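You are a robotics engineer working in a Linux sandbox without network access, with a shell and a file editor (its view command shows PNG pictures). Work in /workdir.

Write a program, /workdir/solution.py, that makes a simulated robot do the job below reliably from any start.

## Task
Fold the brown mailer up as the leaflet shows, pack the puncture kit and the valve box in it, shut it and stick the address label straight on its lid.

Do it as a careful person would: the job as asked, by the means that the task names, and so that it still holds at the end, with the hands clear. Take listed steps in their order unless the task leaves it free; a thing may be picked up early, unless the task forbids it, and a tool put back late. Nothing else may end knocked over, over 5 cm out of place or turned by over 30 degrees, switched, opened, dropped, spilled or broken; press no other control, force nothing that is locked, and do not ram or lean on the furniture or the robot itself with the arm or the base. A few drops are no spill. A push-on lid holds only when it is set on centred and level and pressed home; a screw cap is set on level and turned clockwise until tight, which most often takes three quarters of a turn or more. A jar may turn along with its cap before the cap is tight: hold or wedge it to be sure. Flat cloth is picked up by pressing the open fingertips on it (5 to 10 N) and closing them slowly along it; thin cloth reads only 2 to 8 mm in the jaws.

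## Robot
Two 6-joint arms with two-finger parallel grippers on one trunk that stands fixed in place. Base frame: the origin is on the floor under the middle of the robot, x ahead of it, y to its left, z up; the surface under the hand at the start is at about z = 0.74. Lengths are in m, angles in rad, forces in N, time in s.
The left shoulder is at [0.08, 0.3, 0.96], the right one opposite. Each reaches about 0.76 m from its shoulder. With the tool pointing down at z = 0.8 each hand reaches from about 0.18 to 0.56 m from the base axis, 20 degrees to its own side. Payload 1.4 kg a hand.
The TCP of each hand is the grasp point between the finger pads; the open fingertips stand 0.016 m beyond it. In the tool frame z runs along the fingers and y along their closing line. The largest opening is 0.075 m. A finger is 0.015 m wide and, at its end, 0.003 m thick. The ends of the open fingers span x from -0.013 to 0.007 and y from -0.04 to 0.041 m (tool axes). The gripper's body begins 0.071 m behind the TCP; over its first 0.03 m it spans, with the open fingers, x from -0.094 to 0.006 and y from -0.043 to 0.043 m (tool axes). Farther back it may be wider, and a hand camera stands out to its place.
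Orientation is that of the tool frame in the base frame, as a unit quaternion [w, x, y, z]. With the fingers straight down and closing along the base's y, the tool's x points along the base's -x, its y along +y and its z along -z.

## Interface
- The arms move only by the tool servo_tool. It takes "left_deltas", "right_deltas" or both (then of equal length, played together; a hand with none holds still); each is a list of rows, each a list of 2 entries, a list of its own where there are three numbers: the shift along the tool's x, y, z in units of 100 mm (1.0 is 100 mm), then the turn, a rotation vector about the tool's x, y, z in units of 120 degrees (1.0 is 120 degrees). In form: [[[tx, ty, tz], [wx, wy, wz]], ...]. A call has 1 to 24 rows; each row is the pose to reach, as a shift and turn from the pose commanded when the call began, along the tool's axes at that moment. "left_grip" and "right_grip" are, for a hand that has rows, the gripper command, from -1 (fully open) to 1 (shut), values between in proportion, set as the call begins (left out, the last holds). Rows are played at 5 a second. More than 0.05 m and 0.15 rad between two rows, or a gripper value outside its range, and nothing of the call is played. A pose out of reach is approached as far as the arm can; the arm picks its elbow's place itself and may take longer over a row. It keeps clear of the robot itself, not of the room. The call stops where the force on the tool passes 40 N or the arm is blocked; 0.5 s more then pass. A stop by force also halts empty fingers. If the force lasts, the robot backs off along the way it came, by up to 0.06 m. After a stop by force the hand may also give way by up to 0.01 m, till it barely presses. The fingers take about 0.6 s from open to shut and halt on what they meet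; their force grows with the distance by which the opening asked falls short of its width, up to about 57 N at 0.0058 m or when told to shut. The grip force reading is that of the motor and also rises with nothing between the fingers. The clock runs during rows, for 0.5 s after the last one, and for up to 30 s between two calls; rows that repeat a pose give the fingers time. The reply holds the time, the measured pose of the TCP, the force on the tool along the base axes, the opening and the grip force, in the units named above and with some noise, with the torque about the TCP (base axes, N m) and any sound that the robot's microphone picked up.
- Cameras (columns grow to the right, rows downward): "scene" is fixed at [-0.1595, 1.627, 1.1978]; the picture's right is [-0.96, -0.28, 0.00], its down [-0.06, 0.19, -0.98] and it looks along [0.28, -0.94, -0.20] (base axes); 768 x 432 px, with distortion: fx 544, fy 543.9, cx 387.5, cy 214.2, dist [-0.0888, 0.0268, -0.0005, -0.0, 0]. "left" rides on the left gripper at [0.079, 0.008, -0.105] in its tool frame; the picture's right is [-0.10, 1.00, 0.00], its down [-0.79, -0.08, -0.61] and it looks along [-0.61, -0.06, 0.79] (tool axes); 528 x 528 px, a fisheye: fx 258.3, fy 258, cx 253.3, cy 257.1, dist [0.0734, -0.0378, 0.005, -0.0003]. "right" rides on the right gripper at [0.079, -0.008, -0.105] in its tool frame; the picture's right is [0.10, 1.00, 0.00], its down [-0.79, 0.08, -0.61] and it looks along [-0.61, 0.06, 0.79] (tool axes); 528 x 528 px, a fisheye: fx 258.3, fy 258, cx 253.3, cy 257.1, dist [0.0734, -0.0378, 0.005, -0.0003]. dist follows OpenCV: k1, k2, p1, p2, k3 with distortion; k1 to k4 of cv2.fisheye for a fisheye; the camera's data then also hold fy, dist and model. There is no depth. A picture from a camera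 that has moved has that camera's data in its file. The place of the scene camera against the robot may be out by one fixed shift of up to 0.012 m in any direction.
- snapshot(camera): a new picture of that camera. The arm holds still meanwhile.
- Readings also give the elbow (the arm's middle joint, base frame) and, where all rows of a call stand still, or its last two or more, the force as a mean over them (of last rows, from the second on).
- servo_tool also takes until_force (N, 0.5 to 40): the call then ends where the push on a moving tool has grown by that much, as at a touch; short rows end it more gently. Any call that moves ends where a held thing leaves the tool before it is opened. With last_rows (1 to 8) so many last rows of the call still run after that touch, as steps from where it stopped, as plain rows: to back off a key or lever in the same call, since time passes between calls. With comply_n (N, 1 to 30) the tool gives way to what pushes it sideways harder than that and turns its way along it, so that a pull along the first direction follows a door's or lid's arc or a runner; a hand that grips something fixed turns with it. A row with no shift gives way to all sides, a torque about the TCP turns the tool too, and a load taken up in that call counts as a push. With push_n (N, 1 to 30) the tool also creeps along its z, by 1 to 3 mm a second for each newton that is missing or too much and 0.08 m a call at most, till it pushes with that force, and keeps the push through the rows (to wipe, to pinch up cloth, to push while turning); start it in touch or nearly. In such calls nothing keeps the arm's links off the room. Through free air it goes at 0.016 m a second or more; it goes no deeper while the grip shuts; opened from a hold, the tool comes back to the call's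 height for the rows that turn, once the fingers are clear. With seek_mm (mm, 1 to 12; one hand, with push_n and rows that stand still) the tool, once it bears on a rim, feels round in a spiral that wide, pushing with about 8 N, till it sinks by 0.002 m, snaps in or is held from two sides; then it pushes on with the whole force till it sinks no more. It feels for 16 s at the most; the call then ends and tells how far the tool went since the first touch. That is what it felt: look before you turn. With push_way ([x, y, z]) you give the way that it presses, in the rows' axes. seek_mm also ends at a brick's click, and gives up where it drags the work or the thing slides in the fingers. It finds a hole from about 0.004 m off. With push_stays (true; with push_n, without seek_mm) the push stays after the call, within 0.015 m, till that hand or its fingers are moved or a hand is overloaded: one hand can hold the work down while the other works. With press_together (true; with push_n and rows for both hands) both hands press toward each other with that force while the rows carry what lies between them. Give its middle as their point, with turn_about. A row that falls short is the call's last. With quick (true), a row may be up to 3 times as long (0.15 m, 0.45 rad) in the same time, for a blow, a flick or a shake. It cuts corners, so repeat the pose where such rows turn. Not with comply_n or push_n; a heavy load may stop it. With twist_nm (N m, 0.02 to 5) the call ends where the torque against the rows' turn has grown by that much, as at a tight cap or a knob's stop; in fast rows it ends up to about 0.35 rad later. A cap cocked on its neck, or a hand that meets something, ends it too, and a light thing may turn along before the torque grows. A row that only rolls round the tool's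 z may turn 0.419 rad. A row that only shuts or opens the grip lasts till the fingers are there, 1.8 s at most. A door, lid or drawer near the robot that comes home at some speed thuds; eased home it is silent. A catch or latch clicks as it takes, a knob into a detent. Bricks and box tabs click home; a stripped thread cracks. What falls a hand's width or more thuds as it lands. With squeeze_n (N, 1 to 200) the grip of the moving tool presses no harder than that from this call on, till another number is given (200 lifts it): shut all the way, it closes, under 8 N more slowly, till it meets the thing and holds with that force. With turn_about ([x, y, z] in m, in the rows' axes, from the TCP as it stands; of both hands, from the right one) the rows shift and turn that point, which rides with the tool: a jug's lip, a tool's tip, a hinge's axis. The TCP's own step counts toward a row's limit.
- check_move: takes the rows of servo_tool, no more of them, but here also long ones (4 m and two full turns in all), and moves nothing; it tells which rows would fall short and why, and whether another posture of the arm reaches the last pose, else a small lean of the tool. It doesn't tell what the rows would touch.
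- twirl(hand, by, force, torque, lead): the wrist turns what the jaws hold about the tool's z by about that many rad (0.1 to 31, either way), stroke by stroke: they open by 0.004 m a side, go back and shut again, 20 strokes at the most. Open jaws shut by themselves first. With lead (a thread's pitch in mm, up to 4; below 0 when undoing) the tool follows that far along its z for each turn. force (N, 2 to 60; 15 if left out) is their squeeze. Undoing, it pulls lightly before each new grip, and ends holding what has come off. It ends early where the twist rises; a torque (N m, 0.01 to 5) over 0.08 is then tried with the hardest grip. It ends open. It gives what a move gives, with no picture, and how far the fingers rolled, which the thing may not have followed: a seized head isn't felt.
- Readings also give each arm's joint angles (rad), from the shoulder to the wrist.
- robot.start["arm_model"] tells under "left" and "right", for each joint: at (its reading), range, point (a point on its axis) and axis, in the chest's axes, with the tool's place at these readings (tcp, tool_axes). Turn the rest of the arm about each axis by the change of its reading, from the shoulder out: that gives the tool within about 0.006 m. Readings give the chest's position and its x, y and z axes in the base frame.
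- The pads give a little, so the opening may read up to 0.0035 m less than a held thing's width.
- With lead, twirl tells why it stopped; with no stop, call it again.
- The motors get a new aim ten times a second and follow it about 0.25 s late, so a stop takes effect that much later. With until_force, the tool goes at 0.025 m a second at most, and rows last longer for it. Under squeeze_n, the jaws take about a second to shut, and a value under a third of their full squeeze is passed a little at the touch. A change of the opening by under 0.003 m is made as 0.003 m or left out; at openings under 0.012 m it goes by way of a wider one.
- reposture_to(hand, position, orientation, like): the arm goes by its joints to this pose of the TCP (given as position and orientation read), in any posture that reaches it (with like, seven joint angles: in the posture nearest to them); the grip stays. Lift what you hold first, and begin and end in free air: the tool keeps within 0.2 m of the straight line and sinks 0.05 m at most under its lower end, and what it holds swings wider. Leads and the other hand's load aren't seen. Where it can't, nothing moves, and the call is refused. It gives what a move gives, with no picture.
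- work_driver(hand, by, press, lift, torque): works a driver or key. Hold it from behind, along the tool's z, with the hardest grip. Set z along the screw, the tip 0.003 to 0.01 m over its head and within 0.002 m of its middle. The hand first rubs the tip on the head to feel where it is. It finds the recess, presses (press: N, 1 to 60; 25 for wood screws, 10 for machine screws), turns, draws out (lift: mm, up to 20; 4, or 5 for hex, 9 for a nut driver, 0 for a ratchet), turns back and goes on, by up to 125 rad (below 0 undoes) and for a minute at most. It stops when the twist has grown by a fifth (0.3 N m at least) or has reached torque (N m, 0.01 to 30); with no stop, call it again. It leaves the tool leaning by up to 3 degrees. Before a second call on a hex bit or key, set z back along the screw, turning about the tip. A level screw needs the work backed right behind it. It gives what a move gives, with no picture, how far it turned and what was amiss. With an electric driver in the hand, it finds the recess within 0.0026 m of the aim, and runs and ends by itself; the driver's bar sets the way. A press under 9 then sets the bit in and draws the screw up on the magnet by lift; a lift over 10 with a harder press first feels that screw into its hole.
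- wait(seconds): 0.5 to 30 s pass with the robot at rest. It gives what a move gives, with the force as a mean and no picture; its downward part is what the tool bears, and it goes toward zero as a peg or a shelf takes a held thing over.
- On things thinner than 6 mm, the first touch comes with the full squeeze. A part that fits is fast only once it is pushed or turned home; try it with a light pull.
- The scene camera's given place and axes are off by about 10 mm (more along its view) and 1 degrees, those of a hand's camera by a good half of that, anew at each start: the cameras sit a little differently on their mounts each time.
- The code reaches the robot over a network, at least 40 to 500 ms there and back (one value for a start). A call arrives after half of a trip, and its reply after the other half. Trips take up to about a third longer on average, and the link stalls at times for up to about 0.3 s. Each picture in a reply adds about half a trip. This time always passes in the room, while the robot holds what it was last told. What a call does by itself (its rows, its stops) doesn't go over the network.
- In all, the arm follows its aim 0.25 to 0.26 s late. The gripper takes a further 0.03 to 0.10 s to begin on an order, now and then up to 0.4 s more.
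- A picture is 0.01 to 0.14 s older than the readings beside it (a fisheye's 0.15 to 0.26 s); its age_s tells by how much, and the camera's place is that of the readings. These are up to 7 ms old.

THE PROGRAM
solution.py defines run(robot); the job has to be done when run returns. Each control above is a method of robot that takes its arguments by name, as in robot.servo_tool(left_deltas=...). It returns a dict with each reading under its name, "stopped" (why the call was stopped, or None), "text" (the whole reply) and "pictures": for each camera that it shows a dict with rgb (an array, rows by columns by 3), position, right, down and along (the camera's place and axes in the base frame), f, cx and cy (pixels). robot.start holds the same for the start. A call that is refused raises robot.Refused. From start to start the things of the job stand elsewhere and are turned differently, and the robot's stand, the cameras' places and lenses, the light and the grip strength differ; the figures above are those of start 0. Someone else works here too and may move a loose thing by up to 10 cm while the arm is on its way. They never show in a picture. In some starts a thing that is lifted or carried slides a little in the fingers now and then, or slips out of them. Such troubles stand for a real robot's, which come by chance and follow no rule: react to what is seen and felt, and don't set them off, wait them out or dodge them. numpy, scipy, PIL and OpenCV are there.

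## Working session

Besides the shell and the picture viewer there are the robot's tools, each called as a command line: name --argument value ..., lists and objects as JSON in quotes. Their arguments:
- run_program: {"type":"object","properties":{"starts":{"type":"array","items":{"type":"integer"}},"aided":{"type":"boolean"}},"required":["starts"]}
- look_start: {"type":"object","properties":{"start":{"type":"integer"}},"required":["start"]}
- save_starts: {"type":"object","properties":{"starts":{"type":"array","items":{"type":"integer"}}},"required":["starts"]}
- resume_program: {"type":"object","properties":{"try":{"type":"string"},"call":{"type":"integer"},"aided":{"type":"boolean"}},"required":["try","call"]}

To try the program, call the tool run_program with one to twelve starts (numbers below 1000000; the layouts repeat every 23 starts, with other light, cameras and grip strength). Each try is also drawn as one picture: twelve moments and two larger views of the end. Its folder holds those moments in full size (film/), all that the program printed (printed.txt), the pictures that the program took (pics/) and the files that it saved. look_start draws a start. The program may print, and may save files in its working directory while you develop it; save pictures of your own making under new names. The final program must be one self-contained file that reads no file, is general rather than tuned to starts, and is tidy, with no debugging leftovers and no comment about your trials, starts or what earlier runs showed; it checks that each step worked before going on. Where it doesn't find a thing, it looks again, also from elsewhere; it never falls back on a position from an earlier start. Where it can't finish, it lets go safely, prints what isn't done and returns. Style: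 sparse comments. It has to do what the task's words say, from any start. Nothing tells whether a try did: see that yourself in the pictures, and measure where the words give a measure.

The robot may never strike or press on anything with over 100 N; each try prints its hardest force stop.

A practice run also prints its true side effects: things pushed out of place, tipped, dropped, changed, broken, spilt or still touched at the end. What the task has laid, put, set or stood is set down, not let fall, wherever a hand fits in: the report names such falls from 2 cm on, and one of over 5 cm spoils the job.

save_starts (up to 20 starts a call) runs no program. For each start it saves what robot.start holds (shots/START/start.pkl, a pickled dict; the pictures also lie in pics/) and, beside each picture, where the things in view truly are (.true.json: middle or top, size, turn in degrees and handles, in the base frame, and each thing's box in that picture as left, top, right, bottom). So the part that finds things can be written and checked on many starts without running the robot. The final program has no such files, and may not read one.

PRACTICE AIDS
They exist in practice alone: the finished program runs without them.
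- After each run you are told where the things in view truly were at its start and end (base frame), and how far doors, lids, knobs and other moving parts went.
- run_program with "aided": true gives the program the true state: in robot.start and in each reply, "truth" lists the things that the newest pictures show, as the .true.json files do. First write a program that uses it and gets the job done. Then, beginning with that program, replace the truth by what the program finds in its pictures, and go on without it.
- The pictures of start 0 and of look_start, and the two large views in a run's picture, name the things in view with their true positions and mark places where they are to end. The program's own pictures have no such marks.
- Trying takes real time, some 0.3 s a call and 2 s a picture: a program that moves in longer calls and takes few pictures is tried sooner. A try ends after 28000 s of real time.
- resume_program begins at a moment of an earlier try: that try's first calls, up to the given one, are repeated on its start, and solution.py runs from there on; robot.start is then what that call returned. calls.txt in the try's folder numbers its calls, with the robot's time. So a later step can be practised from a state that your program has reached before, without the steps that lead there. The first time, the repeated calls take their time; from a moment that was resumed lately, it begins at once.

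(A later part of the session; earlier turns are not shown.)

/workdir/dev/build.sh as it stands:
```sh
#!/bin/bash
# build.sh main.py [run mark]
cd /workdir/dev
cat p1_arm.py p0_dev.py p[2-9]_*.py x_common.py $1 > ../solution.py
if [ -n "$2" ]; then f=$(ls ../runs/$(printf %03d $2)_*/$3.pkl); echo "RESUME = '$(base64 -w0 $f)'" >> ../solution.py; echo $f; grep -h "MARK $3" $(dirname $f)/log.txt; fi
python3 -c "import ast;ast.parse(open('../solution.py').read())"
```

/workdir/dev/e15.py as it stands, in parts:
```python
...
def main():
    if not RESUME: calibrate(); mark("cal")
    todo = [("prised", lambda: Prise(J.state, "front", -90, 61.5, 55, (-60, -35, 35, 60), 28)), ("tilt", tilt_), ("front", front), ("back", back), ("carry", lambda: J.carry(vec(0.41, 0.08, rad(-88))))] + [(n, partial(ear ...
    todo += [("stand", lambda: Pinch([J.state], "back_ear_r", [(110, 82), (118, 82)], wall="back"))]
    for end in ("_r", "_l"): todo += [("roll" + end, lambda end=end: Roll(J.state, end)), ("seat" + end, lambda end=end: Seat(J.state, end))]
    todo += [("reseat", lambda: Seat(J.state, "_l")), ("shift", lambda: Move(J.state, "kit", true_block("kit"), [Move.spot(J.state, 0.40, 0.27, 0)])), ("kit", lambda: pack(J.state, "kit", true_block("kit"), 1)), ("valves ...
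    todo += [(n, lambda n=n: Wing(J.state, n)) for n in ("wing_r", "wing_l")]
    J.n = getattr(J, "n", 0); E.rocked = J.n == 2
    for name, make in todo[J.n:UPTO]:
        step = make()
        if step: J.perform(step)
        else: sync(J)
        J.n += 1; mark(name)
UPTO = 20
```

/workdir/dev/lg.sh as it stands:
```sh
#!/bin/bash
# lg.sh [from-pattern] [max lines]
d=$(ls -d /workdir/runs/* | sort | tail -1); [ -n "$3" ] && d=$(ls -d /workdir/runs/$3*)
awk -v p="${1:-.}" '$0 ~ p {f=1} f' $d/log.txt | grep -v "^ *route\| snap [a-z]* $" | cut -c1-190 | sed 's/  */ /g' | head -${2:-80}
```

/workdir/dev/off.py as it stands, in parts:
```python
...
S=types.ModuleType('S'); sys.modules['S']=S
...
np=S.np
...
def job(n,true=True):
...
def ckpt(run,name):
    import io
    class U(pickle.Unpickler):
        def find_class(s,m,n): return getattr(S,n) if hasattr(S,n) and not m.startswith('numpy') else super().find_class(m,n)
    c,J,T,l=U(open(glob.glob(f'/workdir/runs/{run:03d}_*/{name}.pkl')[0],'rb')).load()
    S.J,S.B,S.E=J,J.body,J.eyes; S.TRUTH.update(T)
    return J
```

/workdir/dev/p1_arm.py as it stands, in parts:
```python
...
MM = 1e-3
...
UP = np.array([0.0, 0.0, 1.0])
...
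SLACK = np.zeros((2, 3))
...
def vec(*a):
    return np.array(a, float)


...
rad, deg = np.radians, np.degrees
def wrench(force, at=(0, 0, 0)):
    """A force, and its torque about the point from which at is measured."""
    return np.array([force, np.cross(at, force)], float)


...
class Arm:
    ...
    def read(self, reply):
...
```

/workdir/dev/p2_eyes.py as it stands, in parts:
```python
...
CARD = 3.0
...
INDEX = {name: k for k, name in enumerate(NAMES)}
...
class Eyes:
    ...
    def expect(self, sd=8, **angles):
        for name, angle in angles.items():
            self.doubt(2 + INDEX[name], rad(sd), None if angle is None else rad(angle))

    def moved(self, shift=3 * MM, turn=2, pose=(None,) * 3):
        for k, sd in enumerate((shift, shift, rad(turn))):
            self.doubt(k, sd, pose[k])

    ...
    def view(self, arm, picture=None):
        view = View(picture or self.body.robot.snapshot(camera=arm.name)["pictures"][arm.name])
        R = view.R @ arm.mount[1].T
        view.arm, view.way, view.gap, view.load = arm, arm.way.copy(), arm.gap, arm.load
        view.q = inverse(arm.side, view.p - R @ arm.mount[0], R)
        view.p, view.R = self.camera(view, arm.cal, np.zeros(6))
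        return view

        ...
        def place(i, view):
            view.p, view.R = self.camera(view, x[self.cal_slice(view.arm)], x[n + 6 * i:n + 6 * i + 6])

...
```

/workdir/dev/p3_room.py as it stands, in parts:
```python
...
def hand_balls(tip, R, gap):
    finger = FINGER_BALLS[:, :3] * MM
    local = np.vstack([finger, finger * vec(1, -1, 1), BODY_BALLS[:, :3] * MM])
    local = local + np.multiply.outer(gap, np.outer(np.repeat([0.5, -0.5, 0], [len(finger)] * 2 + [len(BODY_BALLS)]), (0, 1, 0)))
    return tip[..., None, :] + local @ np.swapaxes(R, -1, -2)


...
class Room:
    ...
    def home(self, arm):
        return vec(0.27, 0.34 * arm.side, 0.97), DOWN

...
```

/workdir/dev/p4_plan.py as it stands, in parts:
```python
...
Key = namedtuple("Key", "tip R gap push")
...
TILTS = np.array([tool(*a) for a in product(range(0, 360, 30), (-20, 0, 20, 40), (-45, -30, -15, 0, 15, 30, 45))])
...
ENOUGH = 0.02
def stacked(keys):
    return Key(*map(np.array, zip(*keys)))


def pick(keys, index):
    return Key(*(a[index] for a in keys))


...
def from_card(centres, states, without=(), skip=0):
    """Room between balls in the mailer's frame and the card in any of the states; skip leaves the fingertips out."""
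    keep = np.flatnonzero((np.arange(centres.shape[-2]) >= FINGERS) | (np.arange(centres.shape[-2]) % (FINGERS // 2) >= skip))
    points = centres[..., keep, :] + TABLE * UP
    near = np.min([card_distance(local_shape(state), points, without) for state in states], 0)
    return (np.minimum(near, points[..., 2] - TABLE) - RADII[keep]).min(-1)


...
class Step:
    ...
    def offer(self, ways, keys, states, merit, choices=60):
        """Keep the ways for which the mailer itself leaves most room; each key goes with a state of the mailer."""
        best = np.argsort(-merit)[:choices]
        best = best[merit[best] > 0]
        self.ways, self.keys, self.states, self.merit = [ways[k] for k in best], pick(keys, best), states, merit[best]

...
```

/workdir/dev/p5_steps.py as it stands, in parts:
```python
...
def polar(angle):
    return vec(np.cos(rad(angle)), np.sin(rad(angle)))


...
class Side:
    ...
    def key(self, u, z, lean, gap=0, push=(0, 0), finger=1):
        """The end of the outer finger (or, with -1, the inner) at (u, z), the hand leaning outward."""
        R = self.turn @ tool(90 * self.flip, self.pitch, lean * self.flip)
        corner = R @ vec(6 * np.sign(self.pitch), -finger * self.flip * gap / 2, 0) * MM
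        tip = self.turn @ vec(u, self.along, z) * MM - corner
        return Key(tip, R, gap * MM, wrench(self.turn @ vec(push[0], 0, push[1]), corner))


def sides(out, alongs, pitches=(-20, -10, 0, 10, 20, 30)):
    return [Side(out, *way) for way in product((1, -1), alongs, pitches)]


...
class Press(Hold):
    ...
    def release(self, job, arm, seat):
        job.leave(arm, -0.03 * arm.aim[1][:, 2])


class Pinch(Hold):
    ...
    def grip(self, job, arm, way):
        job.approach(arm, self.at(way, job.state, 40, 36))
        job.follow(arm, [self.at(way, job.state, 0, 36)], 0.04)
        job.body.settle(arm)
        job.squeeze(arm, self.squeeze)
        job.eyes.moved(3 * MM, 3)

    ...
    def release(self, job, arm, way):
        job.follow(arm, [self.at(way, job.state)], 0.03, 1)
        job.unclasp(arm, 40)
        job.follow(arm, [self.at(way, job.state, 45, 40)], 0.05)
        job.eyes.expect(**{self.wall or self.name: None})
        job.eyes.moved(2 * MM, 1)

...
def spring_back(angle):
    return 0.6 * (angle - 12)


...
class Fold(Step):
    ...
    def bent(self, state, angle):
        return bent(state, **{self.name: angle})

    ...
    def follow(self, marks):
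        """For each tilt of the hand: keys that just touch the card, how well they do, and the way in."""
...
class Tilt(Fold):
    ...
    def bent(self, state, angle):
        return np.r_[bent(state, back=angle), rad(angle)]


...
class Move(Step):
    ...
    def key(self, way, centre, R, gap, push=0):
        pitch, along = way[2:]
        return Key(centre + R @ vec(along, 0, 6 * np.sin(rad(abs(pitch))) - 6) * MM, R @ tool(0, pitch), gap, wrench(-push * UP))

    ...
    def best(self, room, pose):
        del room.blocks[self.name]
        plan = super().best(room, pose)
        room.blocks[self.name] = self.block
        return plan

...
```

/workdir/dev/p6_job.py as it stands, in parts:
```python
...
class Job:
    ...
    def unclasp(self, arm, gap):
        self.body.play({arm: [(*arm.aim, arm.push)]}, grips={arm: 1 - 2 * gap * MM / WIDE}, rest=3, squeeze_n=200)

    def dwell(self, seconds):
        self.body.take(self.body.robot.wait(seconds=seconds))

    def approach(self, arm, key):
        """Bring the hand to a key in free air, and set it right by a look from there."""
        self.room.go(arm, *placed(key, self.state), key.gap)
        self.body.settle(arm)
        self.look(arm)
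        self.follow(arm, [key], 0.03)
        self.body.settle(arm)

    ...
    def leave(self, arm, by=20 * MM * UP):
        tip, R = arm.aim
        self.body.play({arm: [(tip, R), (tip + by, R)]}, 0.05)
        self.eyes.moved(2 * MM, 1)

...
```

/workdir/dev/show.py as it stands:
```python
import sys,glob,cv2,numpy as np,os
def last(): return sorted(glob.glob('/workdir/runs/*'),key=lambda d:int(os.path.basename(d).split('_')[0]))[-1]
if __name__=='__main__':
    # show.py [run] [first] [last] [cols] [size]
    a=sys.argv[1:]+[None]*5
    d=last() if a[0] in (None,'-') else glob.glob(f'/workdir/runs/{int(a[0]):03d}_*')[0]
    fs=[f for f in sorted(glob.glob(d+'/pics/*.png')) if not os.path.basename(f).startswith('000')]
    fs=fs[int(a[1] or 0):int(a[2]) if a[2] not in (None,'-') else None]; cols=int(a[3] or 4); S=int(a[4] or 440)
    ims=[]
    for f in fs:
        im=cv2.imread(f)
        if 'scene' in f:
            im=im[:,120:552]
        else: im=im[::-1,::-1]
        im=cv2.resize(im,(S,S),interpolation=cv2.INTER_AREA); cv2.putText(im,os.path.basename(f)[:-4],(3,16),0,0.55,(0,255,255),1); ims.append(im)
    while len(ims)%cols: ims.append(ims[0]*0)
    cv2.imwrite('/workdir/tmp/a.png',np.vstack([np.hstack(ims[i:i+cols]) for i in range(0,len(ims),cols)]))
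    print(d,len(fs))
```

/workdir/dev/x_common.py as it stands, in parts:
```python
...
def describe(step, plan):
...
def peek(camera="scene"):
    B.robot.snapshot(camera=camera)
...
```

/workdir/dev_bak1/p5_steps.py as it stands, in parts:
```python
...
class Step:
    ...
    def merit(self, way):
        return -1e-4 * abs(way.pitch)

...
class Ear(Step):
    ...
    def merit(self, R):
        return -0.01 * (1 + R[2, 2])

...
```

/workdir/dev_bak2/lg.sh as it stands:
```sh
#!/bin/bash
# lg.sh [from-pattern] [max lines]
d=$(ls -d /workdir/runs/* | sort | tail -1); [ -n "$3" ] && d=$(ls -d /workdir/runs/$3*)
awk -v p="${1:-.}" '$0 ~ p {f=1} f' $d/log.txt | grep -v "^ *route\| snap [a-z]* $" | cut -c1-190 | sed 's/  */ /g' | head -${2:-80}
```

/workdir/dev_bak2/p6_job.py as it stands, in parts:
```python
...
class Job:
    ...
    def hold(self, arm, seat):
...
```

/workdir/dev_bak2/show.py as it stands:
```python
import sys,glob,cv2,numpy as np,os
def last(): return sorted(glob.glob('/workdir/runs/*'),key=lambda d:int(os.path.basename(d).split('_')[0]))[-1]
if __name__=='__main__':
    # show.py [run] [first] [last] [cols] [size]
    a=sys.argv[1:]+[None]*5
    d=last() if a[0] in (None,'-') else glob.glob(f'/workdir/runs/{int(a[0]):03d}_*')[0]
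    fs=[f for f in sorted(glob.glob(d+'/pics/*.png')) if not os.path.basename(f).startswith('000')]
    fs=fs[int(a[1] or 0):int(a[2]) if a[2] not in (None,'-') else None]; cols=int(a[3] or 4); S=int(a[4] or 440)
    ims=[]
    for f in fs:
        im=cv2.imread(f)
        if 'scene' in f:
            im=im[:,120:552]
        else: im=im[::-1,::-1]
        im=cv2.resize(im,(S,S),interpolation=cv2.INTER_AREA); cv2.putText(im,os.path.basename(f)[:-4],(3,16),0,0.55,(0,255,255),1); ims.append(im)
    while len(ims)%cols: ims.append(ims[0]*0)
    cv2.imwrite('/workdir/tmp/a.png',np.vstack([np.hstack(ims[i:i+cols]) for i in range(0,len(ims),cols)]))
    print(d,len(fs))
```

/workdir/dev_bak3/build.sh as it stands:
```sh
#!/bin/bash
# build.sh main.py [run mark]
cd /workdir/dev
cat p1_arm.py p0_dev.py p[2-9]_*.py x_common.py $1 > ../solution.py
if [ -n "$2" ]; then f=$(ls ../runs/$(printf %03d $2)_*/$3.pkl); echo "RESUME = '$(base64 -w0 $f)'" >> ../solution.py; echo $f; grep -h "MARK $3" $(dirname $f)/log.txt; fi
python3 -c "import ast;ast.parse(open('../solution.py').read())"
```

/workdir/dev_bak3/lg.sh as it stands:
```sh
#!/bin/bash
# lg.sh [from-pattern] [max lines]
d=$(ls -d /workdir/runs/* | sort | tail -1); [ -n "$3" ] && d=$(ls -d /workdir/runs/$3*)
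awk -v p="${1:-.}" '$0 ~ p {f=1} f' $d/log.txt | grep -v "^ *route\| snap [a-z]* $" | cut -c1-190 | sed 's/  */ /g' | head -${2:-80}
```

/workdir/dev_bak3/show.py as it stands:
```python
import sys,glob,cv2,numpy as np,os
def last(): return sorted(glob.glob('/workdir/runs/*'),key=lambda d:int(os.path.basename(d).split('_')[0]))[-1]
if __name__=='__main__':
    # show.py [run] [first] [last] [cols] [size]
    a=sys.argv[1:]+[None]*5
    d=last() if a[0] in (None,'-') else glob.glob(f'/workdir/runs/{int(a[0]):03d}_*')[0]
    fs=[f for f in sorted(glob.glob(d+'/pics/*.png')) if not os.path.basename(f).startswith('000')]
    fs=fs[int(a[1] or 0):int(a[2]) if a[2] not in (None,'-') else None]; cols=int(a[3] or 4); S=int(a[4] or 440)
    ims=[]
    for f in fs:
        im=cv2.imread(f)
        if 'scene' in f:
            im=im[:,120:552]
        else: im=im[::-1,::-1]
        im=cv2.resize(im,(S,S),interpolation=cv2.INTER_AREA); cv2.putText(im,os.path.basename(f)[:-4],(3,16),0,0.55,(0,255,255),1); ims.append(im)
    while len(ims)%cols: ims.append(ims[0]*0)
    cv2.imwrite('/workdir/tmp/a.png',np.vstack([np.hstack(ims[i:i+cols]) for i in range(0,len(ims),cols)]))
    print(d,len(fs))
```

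```bash
cd /workdir/dev; cat >> p5_steps.py <<'E'


class Crease(Pinch):
    """The tuck flap is pinched and swung forward, bearing down on the lid to keep the mailer in place."""

    def __init__(self, state, angle=100):
        self.name, self.wall, self.squeeze = "tuck", None, 30
        self.marks = [(deg(state[2 + INDEX["lid"]]) * (1 - t) - 8 * t, deg(state[2 + INDEX["tuck"]]) * (1 - t) + angle * t) for t in np.linspace(0, 1, 6)]
        ways = list(product([(x, 256) for x in (-20, 0, 20)], (1, -1), range(-40, 41, 10)))
        states = [state] + [bent(state, lid=lid, tuck=tuck) for lid, tuck in self.marks[1::2]]
        keys = stacked([stacked([self.at(way, state, 40, 36)] + [self.at(way, s, press=4) for s in states[1:]]) for way in ways])
        centres = hand_balls(*keys[:3])
        room = np.min([from_card(centres[:, k], [s], ["tuck"], skip=3) for k, s in enumerate(states)], 0)
        self.offer(ways, keys, states, 2 * room - 1e-4 * np.abs([way[2] for way in ways]))

    def do(self, job, arm, way, seat):
        self.grip(job, arm, way)
        states = [bent(job.state, lid=lid, tuck=tuck) for lid, tuck in self.marks]
        for state in states:
            job.follow(arm, [self.at(way, state, press=4)], 0.05, 1)
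        job.dwell(3)
        job.eyes.expect(6, lid=0, tuck=spring_back(self.marks[-1][1]) + 6)
        job.follow(arm, [self.at(way, state, press=4) for state in (states[-2], job.state)], 0.05, 1)
        self.release(job, arm, way)


class Shut(Step):
    """With the jaws astride the lid's end, one fingertip turns the tuck flap in; then the other presses the lid home."""
    # Lid and tuck flap angles; the hand's lean; the force, outward and up.
    MARKS = ((12, 72, 0, 0.5, -1.5), (30, 78, 0, 0, -1.7), (42, 88, 0, -0.8, -2), (45, 103, 0, -1, -2), (48, 116, 3, -0.5, -2.5),
             (58, 116, 13, -0.5, -2.5), (68, 114, 23, -0.5, -3), (75, 112, 25, -0.5, -3))
    name, GAP = "lid", 48

    def __init__(self, state):
        ways, self.start = sides(-90, (0,), range(-30, 41, 10)), deg(state[2 + np.array([INDEX["lid"], INDEX["tuck"]])])
        marks = [(*self.start, 0), self.MARKS[4], self.MARKS[-1]]
        states = [bent(state, lid=mark[0], tuck=mark[1]) for mark in marks]
        keys = stacked([stacked([self.at(way, *mark) for mark in marks]) for way in ways])
        self.offer(ways, keys, states, ENOUGH - 1e-4 * np.abs([way.pitch for way in ways]))

    def at(self, way, lid, tuck, lean, *push, off=0):
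        slope = 90 - lid - tuck
        point = vec(-61.5, 56.5) + 119.7 * polar(90 - lid) + 34 * polar(slope) + (CARD / 2 + off) * polar(slope + 90)
        return way.key(*point, lean, self.GAP, push or (0, 0))

    def on_lid(self, way, lid, lean, gap, force, along=72):
        return way.key(*vec(-61.5, 56.5) + along * polar(90 - lid) + CARD / 2 * polar(180 - lid), lean, gap, (0, -force), -1)

    def do(self, job, arm, way, seat):
        job.approach(arm, self.at(way, *self.start, 0, off=14))
        job.follow(arm, [self.at(way, *self.start, 0)], 0.02)
        for mark in self.MARKS:
            job.follow(arm, [self.at(way, *mark)], 0.04)
            peek()
        job.follow(arm, [self.on_lid(way, 76, 0, self.GAP, 4)], 0.03)
        job.unclasp(arm, 72)
        job.follow(arm, [self.on_lid(way, 80, 0, 72, 4)], 0.03)
        peek()
        job.follow(arm, [self.on_lid(way, 91, 0, 72, 8)], 0.03)
        peek()
        job.dwell(10)
        job.leave(arm, 60 * MM * UP)
        job.eyes.view(arm)
E
python3 - <<'E'
s=open('e15.py').read()
s=s.replace('''    J.n = getattr''','''    todo += [("tuck", lambda: Crease(J.state)), ("shut", lambda: Shut(J.state))]
    J.n = getattr''').replace("UPTO = 20","UPTO = 22")
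open('e15.py','w').write(s)
E
./build.sh e15.py 54 wing_l
cat > /workdir/tmp/t1.py <<'E'
exec(open('/workdir/dev/off.py').read())
J=ckpt(54,'wing_l')
for a in (80,90,100,110):
    st=S.Crease(J.state,a); p=st.best(J.room,J.state); print(a,st.merit.max(),p.score,p.arm.name,S.describe(st,p))
st=S.Shut(S.bent(J.state,tuck=57)); p=st.best(J.room,J.state); print(p.score,p.arm.name,S.describe(st,p))
E
python3 /workdir/tmp/t1.py
```

```text
../runs/054_start13/wing_l.pkl
MARK wing_l 472
80 0.0812150195895282 0.02966575088399113 left ((20, 256), -1, 30) seat 
90 0.08010840830360082 0.02848984321190661 left ((20, 256), -1, 30) seat 
100 0.07596762172710608 0.009774671522855457 right ((0, 256), 1, -40) seat 
110 0.06888052303241735 -0.006176752659628608 right ((-20, 256), 1, -20) seat 
0.021882415029599606 left [1, 0, 20] seat 
```

```bash
cd /workdir/dev; sed -i 's/def __init__(self, state, angle=100):/def __init__(self, state, angle=92):/' p5_steps.py; ./build.sh e15.py 54 wing_l
```

```text
../runs/054_start13/wing_l.pkl
MARK wing_l 472
```

resume_program --try "runs/054_start13" --call 472 --aided true

```text
start 13: the program ran to its end; ended at 1053 s after 53 calls; force stops 0; side effects: spares box lid is still touched; picture: runs/055_start13/film.png
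truly, at the start (base frame, m): brown mailer middle [0.39, -0.017, 0.741], turned -42.0 degrees; puncture kit middle [0.247, 0.293, 0.748], turned 168.0 degrees; brown mailer inside top [0.393, -0.014, 0.743], turned -42.0 degrees; valve box middle [0.396, 0.38, 0.748], turned 95.0 degrees; address label middle [0.316, -0.325, 0.815], turned -114.0 degrees; brown mailer front wall middle [0.331, -0.083, 0.741], turned to 0.0 degrees (shut 90.0, open 0.0); brown mailer right front ear middle [0.412, -0.154, 0.741], turned to -0.0 degrees (shut 90.0, open 0.0); brown mailer left front ear middle [0.252, -0.012, 0.741], turned to -0.0 degrees (shut 90.0, open 0.0); brown mailer left back ear middle [0.368, 0.12, 0.741], turned to 0.0 degrees (shut 90.0, open 0.0); brown mailer left lid wing middle [0.44, 0.177, 0.741], turned to 0.0 degrees (shut 90.0, open 0.0); brown mailer left inner wall middle [0.261, 0.097, 0.741], turned to 0.0 degrees (shut 90.0, open 0.0); brown mailer right outer wall middle [0.473, -0.091, 0.741], turned to 0.0 degrees (shut 90.0, open 0.0); brown mailer left wall top middle [0.284, 0.077, 0.741], turned to 0.0 degrees (shut 90.0, open 0.0); brown mailer left outer wall middle [0.307, 0.057, 0.741], turned to 0.0 degrees (shut 90.0, open 0.0); brown mailer right wall top middle [0.496, -0.111, 0.741], turned to 0.0 degrees (shut 90.0, open 0.0); label feeder middle [0.34, -0.335, 0.777], turned -114.0 degrees
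truly, at the end (base frame, m): brown mailer middle [0.416, 0.077, 0.741], turned -85.0 degrees; puncture kit middle [0.415, 0.055, 0.751], turned -172.0 degrees; brown mailer inside top [0.42, 0.078, 0.743], turned -85.0 degrees; valve box middle [0.415, 0.107, 0.751], turned 5.0 degrees; address label middle [0.316, -0.325, 0.815], turned -114.0 degrees; brown mailer tuck flap middle [0.352, 0.071, 0.852], turned to 49.7 degrees (shut 90.0, open 0.0); brown mailer lid middle [0.425, 0.078, 0.828], turned to 57.1 degrees (shut 90.0, open 0.0); brown mailer front wall middle [0.354, 0.072, 0.769], turned to 89.5 degrees (shut 90.0, open 0.0); brown mailer left lid wing middle [0.407, 0.144, 0.812], turned to 102.8 degrees (shut 90.0, open 0.0); brown mailer right lid wing middle [0.42, 0.008, 0.812], turned to 96.9 degrees (shut 90.0, open 0.0); brown mailer left wall top middle [0.408, 0.157, 0.797], turned to 84.3 degrees (shut 90.0, open 0.0); brown mailer right wall top middle [0.423, -0.003, 0.796], turned to 92.7 degrees (shut 90.0, open 0.0); brown mailer left front ear middle [0.374, 0.154, 0.768], turned to 89.5 degrees (shut 90.0, open 0.0); brown mailer right front ear middle [0.389, -0.006, 0.768], turned to 89.5 degrees (shut 90.0, open 0.0); brown mailer left inner wall middle [0.409, 0.153, 0.77], turned to 94.9 degrees (shut 90.0, open 0.0); brown mailer right inner wall middle [0.423, 0.001, 0.769], turned to 86.5 degrees (shut 90.0, open 0.0)
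truly, parts that move: brown mailer front wall turns from 90 (shut) to 0 (open) degrees: 0 at the start, 0 to 89.5 on the way, 89.5 at the end; brown mailer right front ear turns from 90 (shut) to 0 (open) degrees: -0 at the start, -0 to 89.5 on the way, 89.5 at the end; brown mailer left front ear turns from 90 (shut) to 0 (open) degrees: -0 at the start, -0 to 89.5 on the way, 89.5 at the end; brown mailer left back ear turns from 90 (shut) to 0 (open) degrees: 0 at the start, 0 to 0 on the way, 0 at the end; brown mailer left lid wing turns from 90 (shut) to 0 (open) degrees: 0 at the start, 0 to 172 on the way, 102.8 at the end; brown mailer left inner wall turns from 90 (shut) to 0 (open) degrees: 0 at the start, 0 to 94.9 on the way, 94.9 at the end; brown mailer right outer wall turns from 90 (shut) to 0 (open) degrees: 0 at the start, 0 to 89.5 on the way, 89.5 at the end; brown mailer left wall top turns from 90 (shut) to 0 (open) degrees: 0 at the start, 0 to 84.3 on the way, 84.3 at the end
mark tuck 495
mark shut 525
```

```bash
cd /workdir/dev; ./lg.sh . 100 | sed -E 's/ (kit|box)=\([^)]*\)//g' | cut -c1-170; python3 show.py - 0 - 6 330
```

```text
PLAN tuck 25.8 left ((0, 256), -1, 20) seat 
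473 r [249. 14.7 237.1] e [-151.4 176.9 7.1] F [0. 1. 0.] g 40.3/0 w[22.8 18.3 43.8] 
474 r [ 398.9 -161.2 231.4] e [-1.6 1. 1.4] F [1. 2. 1.] g 40.3/0 
475 l [ -0.9 67.5 237.9] e [-0.9 4.3 1.9] F [-2. -3. -2.] g 35.9/0 
476 l [ -0.1 60.5 234.2] e [-0.1 -2.7 -1.7] F [1. 4. 2.] g 35.9/0 
477 l [ 1.1 60.8 234.8] e [ 1.1 -2.3 -1.2] F [1. 3. 0.] g 35.9/0 
 fit 157 off [-7. 1.2] 0.9 {}
479 l [ 0.6 61. 239. ] e [ 0.6 -2.2 3. ] F [-3. -4. -1.] g 35.9/0 
480 l [ -0.7 62.1 234.8] e [-0.7 -1.1 -1.2] F [-1. -1. -0.] g 35.9/0 
481 l [ -0.1 63.7 192.9] e [-0.1 -0.3 -3.1] F [-1. 1. 1.] g 35.9/0 
482 l [ -0.1 63.6 193.6] e [-0.1 -0.4 -2.3] F [ 2. 3. -1.] g 35.9/0 
483 l [ -0.9 64.1 195.6] e [-0.9 0. -0.4] F [3. 4. 1.] g 2.2/30 mailer=(396, 74, 742, -85, 0)
484 l [ 0.3 64. 196.3] e [ 0.3 -0. 0.4] F [-1. -3. -0.] g 2.2/30 
485 l [ 0.1 55.7 196. ] e [ 0.1 -6.1 1.1] F [1. 1. 8.] g 2.2/30 mailer=(396, 74, 742, -84, 0) tuck=13 lid=3
486 l [ 0.3 57.7 194.7] e [ 0.3 -2.4 2.5] F [0. 1. 6.] g 2.2/30 mailer=(396, 74, 745, -85, 3) tuck=33
487 l [ 0.3 59. 191.3] e [ 0.3 -0.2 3.1] F [1. 0. 5.] g 2.2/29 mailer=(396, 74, 747, -85, 5) tuck=53
488 l [ 0.1 59.2 186. ] e [ 0.1 -0.5 2.9] F [-2. -1. 6.] g 2.2/29 mailer=(396, 75, 749, -85, 7) tuck=71
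489 l [ 0.4 58.7 179.5] e [ 0.4 -2.8 2.4] F [-1. -1. 6.] g 2.2/29 mailer=(395, 75, 749, -86, 7) tuck=89 lid=2
491 l [ 0.8 47.9 189.7] e [ 0.8 -0.8 1.6] F [ 0. -1. 2.] g 2.2/30 mailer=(394, 74, 742, -85, 0) tuck=56 lid=-1
492 l [ -1.6 48.3 188. ] e [-1.6 -0.3 -0. ] F [ 1. -0. 0.] g 2.2/30 lid=-2
493 l [ -1.6 48.3 188.2] e [-1.6 -0.4 0.1] F [-1. -0. -1.] g 40.3/0 mailer=(394, 74, 741, -85, 0) tuck=50 lid=-1
494 l [ 0.9 11.7 214.7] e [ 0.9 -1. -0.5] F [0. 1. 0.] g 40.3/0 
 SYNC {'front': 89, 'back': 89, 'tuck': 50, 'front_ear_r': 89, 'back_ear_r': 89, 'outer_r': 89, 'top_r': 93, 'inner_r': 88, 'wing_r': 97, 'front_ear_l': 88, 'back_ear_l':
MARK tuck 495
PLAN lid 21.8 left [1, 0, 20] seat 
496 l [ 6.5 67.6 212.6] e [ 0.9 -1.9 0.6] F [-2. -4. -2.] g 48.5/0 
 fit 217 off [-7.4 1.9] 0.9 {}
498 l [ 6.8 67.8 211.8] e [ 1.2 -1.8 -0.3] F [-1. -3. -2.] g 48.5/0 
499 l [ 5.4 61. 201.5] e [-0.2 0.5 0.1] F [2. 3. 1.] g 48.5/0 tuck=52 lid=2
500 l [ 6.4 27.2 180.9] e [0.7 0.3 0.2] F [1. 2. 2.] g 48.5/0 tuck=70 lid=12 back=91
502 l [ 6.7 -8.1 153.2] e [ 1. -0.9 0. ] F [2. 2. 2.] g 48.5/0 tuck=74 lid=30
504 l [ 6.4 -24.8 127.1] e [ 0.7 -3.2 0.3] F [1. 1. 2.] g 48.5/0 tuck=80 lid=43
506 l [ 6.7 -22.7 114. ] e [ 1.1 -4.3 -1.2] F [ 1. -1. 2.] g 48.1/1 mailer=(404, 75, 741, -85, 0) tuck=74 lid=52
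508 l [ 5.1 -20.9 104.3] e [-0.5 -6.4 -3.3] F [1. 1. 2.] g 48.1/2 w[-1.6 -0.1 -0.3] mailer=(412, 77, 741, -85, 0) tuck=66 lid=60
510 l [ 5.5 -27.9 89.9] e [-0.1 -5.7 -3.7] F [2. 1. 2.] g 48.1/1 tuck=65 lid=68
512 l [ 2.6 -34.6 73.7] e [-3.1 -6.1 -4.9] F [ 1. 2. -0.] g 48.1/0 mailer=(413, 78, 741, -85, 0) tuck=61 lid=77
514 l [ 3. -33.8 64.8] e [-2.7 -3.2 -0.8] F [ 0. -1. 5.] g 48.1/0 mailer=(415, 78, 741, -85, 0) tuck=60 lid=81
516 l [ 5.1 -33.1 73.6] e [-0.5 -1.1 -3.9] F [-1. -2. 2.] g 48.1/0 mailer=(417, 77, 741, -85, 0) tuck=50
517 l [ 4.2 -38.5 73.7] e [-1.5 -6.5 -3.7] F [-1. -1. 2.] g 71.8/0 w[-1.4 0.4 -0.5] 
518 l [ 5.5 -38.8 72.2] e [-0.2 6.3 -0.4] F [1. 3. 3.] g 72.2/0 w[ 1.4 -0.3 0.4] lid=82
520 l [ 7.1 -38.5 69.7] e [ 1.5 8. 10.9] F [-1. -1. 16.] g 71.8/0 w[ 2.3 -0.3 0.5] wing_l=104
523 l [ 4.5 -45.8 118. ] e [-1.2 0.7 -0.8] F [-1. 0. -1.] g 72.2/0 mailer=(416, 77, 741, -85, 0) lid=57 wing_l=103
 SYNC {'front': 89, 'back': 91, 'lid': 57, 'tuck': 50, 'front_ear_r': 89, 'back_ear_r': 89, 'outer_r': 89, 'top_r': 93, 'inner_r': 88, 'wing_r': 97, 'front_ear_l': 88, 'b
MARK shut 525
/workdir/runs/055_start13 15
```

```bash
cd /workdir/dev; python3 - <<'E'
s=open('p5_steps.py').read()
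i=s.index("class Shut(Step):")
s=s[:i]+'''class Prop(Hold):
    """A fingertip stands behind the back wall."""

    def __init__(self, states, x):
        ways = [Key(vec(x, 63 + np.abs(R[1, :2]) @ (6, 3), z) * MM, R, 0.0, SLACK) for z in (25, 40) for R in TILTS]
        keys = pick(stacked(ways), (slice(None), None))
        self.offer(ways, keys, states, 8 * MM + 2 * from_card(hand_balls(*keys[:3]), states, skip=3)[:, 0], len(ways))

    def take(self, job, arm, seat):
        job.approach(arm, seat._replace(tip=seat.tip + vec(0, 10 * MM, 0)))
        job.follow(arm, [seat._replace(push=wrench((0, -0.5, 0)))], 0.015)
        job.eyes.moved()

    def release(self, job, arm, seat):
        job.follow(arm, [seat._replace(tip=seat.tip + vec(0, 12 * MM, 0))], 0.04)


class Shut(Step):
    """With the jaws astride the lid's end, one fingertip turns the tuck flap in; then the other presses the lid home."""
    # Lid and tuck flap angles; the hand's lean; the force, outward and up.
    MARKS = ((12, 72, 0, 0.5, -1.5), (24, 85, 0, -1, -2.7), (32, 100, 0, -2, -3.3), (40, 114, 0, -2.8, -3), (50, 118, 7, -3.2, -3),
             (60, 117, 16, -3.5, -3), (68, 115, 23, -3.5, -3), (75, 112, 25, -3, -3))
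    name, GAP = "lid", 48

    def __init__(self, state, side):
        ways, self.start = sides(-90, (40 * side,), range(-30, 41, 10)), deg(state[2 + np.array([INDEX["lid"], INDEX["tuck"]])])
        marks = [(*self.start, 0), self.MARKS[3], self.MARKS[-1]]
        states = [bent(state, lid=mark[0], tuck=mark[1]) for mark in marks]
        keys = stacked([stacked([self.at(way, *mark) for mark in marks]) for way in ways])
        self.offer(ways, keys, states, ENOUGH - 1e-4 * np.abs([way.pitch for way in ways]))
        self.hold = Prop(states, 55 * side)

    def at(self, way, lid, tuck, lean, *push, off=0):
        slope = 90 - lid - tuck
        point = vec(-61.5, 56.5) + 119.7 * polar(90 - lid) + 34 * polar(slope) + (CARD / 2 + off) * polar(slope + 90)
        return way.key(*point, lean, self.GAP, push or (0, 0))

    def on_lid(self, way, lid, lean, gap, force, along=72):
        return way.key(*vec(-61.5, 56.5) + along * polar(90 - lid) + CARD / 2 * polar(180 - lid), lean, gap, (0, -force), -1)

    def do(self, job, arm, way, seat):
        job.approach(arm, self.at(way, *self.start, 0, off=14))
        job.follow(arm, [self.at(way, *self.start, 0)], 0.02)
        for mark in self.MARKS:
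            job.follow(arm, [self.at(way, *mark)], 0.04)
            peek()
        job.follow(arm, [self.on_lid(way, 76, 0, self.GAP, 4)], 0.03)
        job.unclasp(arm, 72)
        job.follow(arm, [self.on_lid(way, 80, 0, 72, 4)], 0.03)
        peek()
        job.follow(arm, [self.on_lid(way, 91, 0, 72, 8)], 0.03)
        peek()
        job.dwell(10)
        job.leave(arm, 60 * MM * UP)
        job.eyes.expect(lid=90, tuck=90)
        job.eyes.view(arm)
'''
open('p5_steps.py','w').write(s)
s=open('e15.py').read()
s=s.replace("Shut(J.state)","Shut(J.state, -1)")
open('e15.py','w').write(s)
E
./build.sh e15.py 55 tuck
cat > /workdir/tmp/t1.py <<'E'
exec(open('/workdir/dev/off.py').read())
J=ckpt(55,'tuck')
for s in (-1,1):
    st=S.Shut(J.state,s); p=st.best(J.room,J.state); print(len(st.hold.ways),st.hold.merit.max(),p.score,p.arm.name,S.describe(st,p))
E
python3 /workdir/tmp/t1.py
```

```text
../runs/055_start13/tuck.pkl
MARK tuck 495
131 0.03858841392804589 0.0021865741515161817 right [-1, -40, 40] seat [-55.  69.  25.] (60, 0, -30)
131 0.03858841392804589 0.012462170976690603 right [-1, 40, 40] seat [55. 68. 40.] (0, 40, -30)
```

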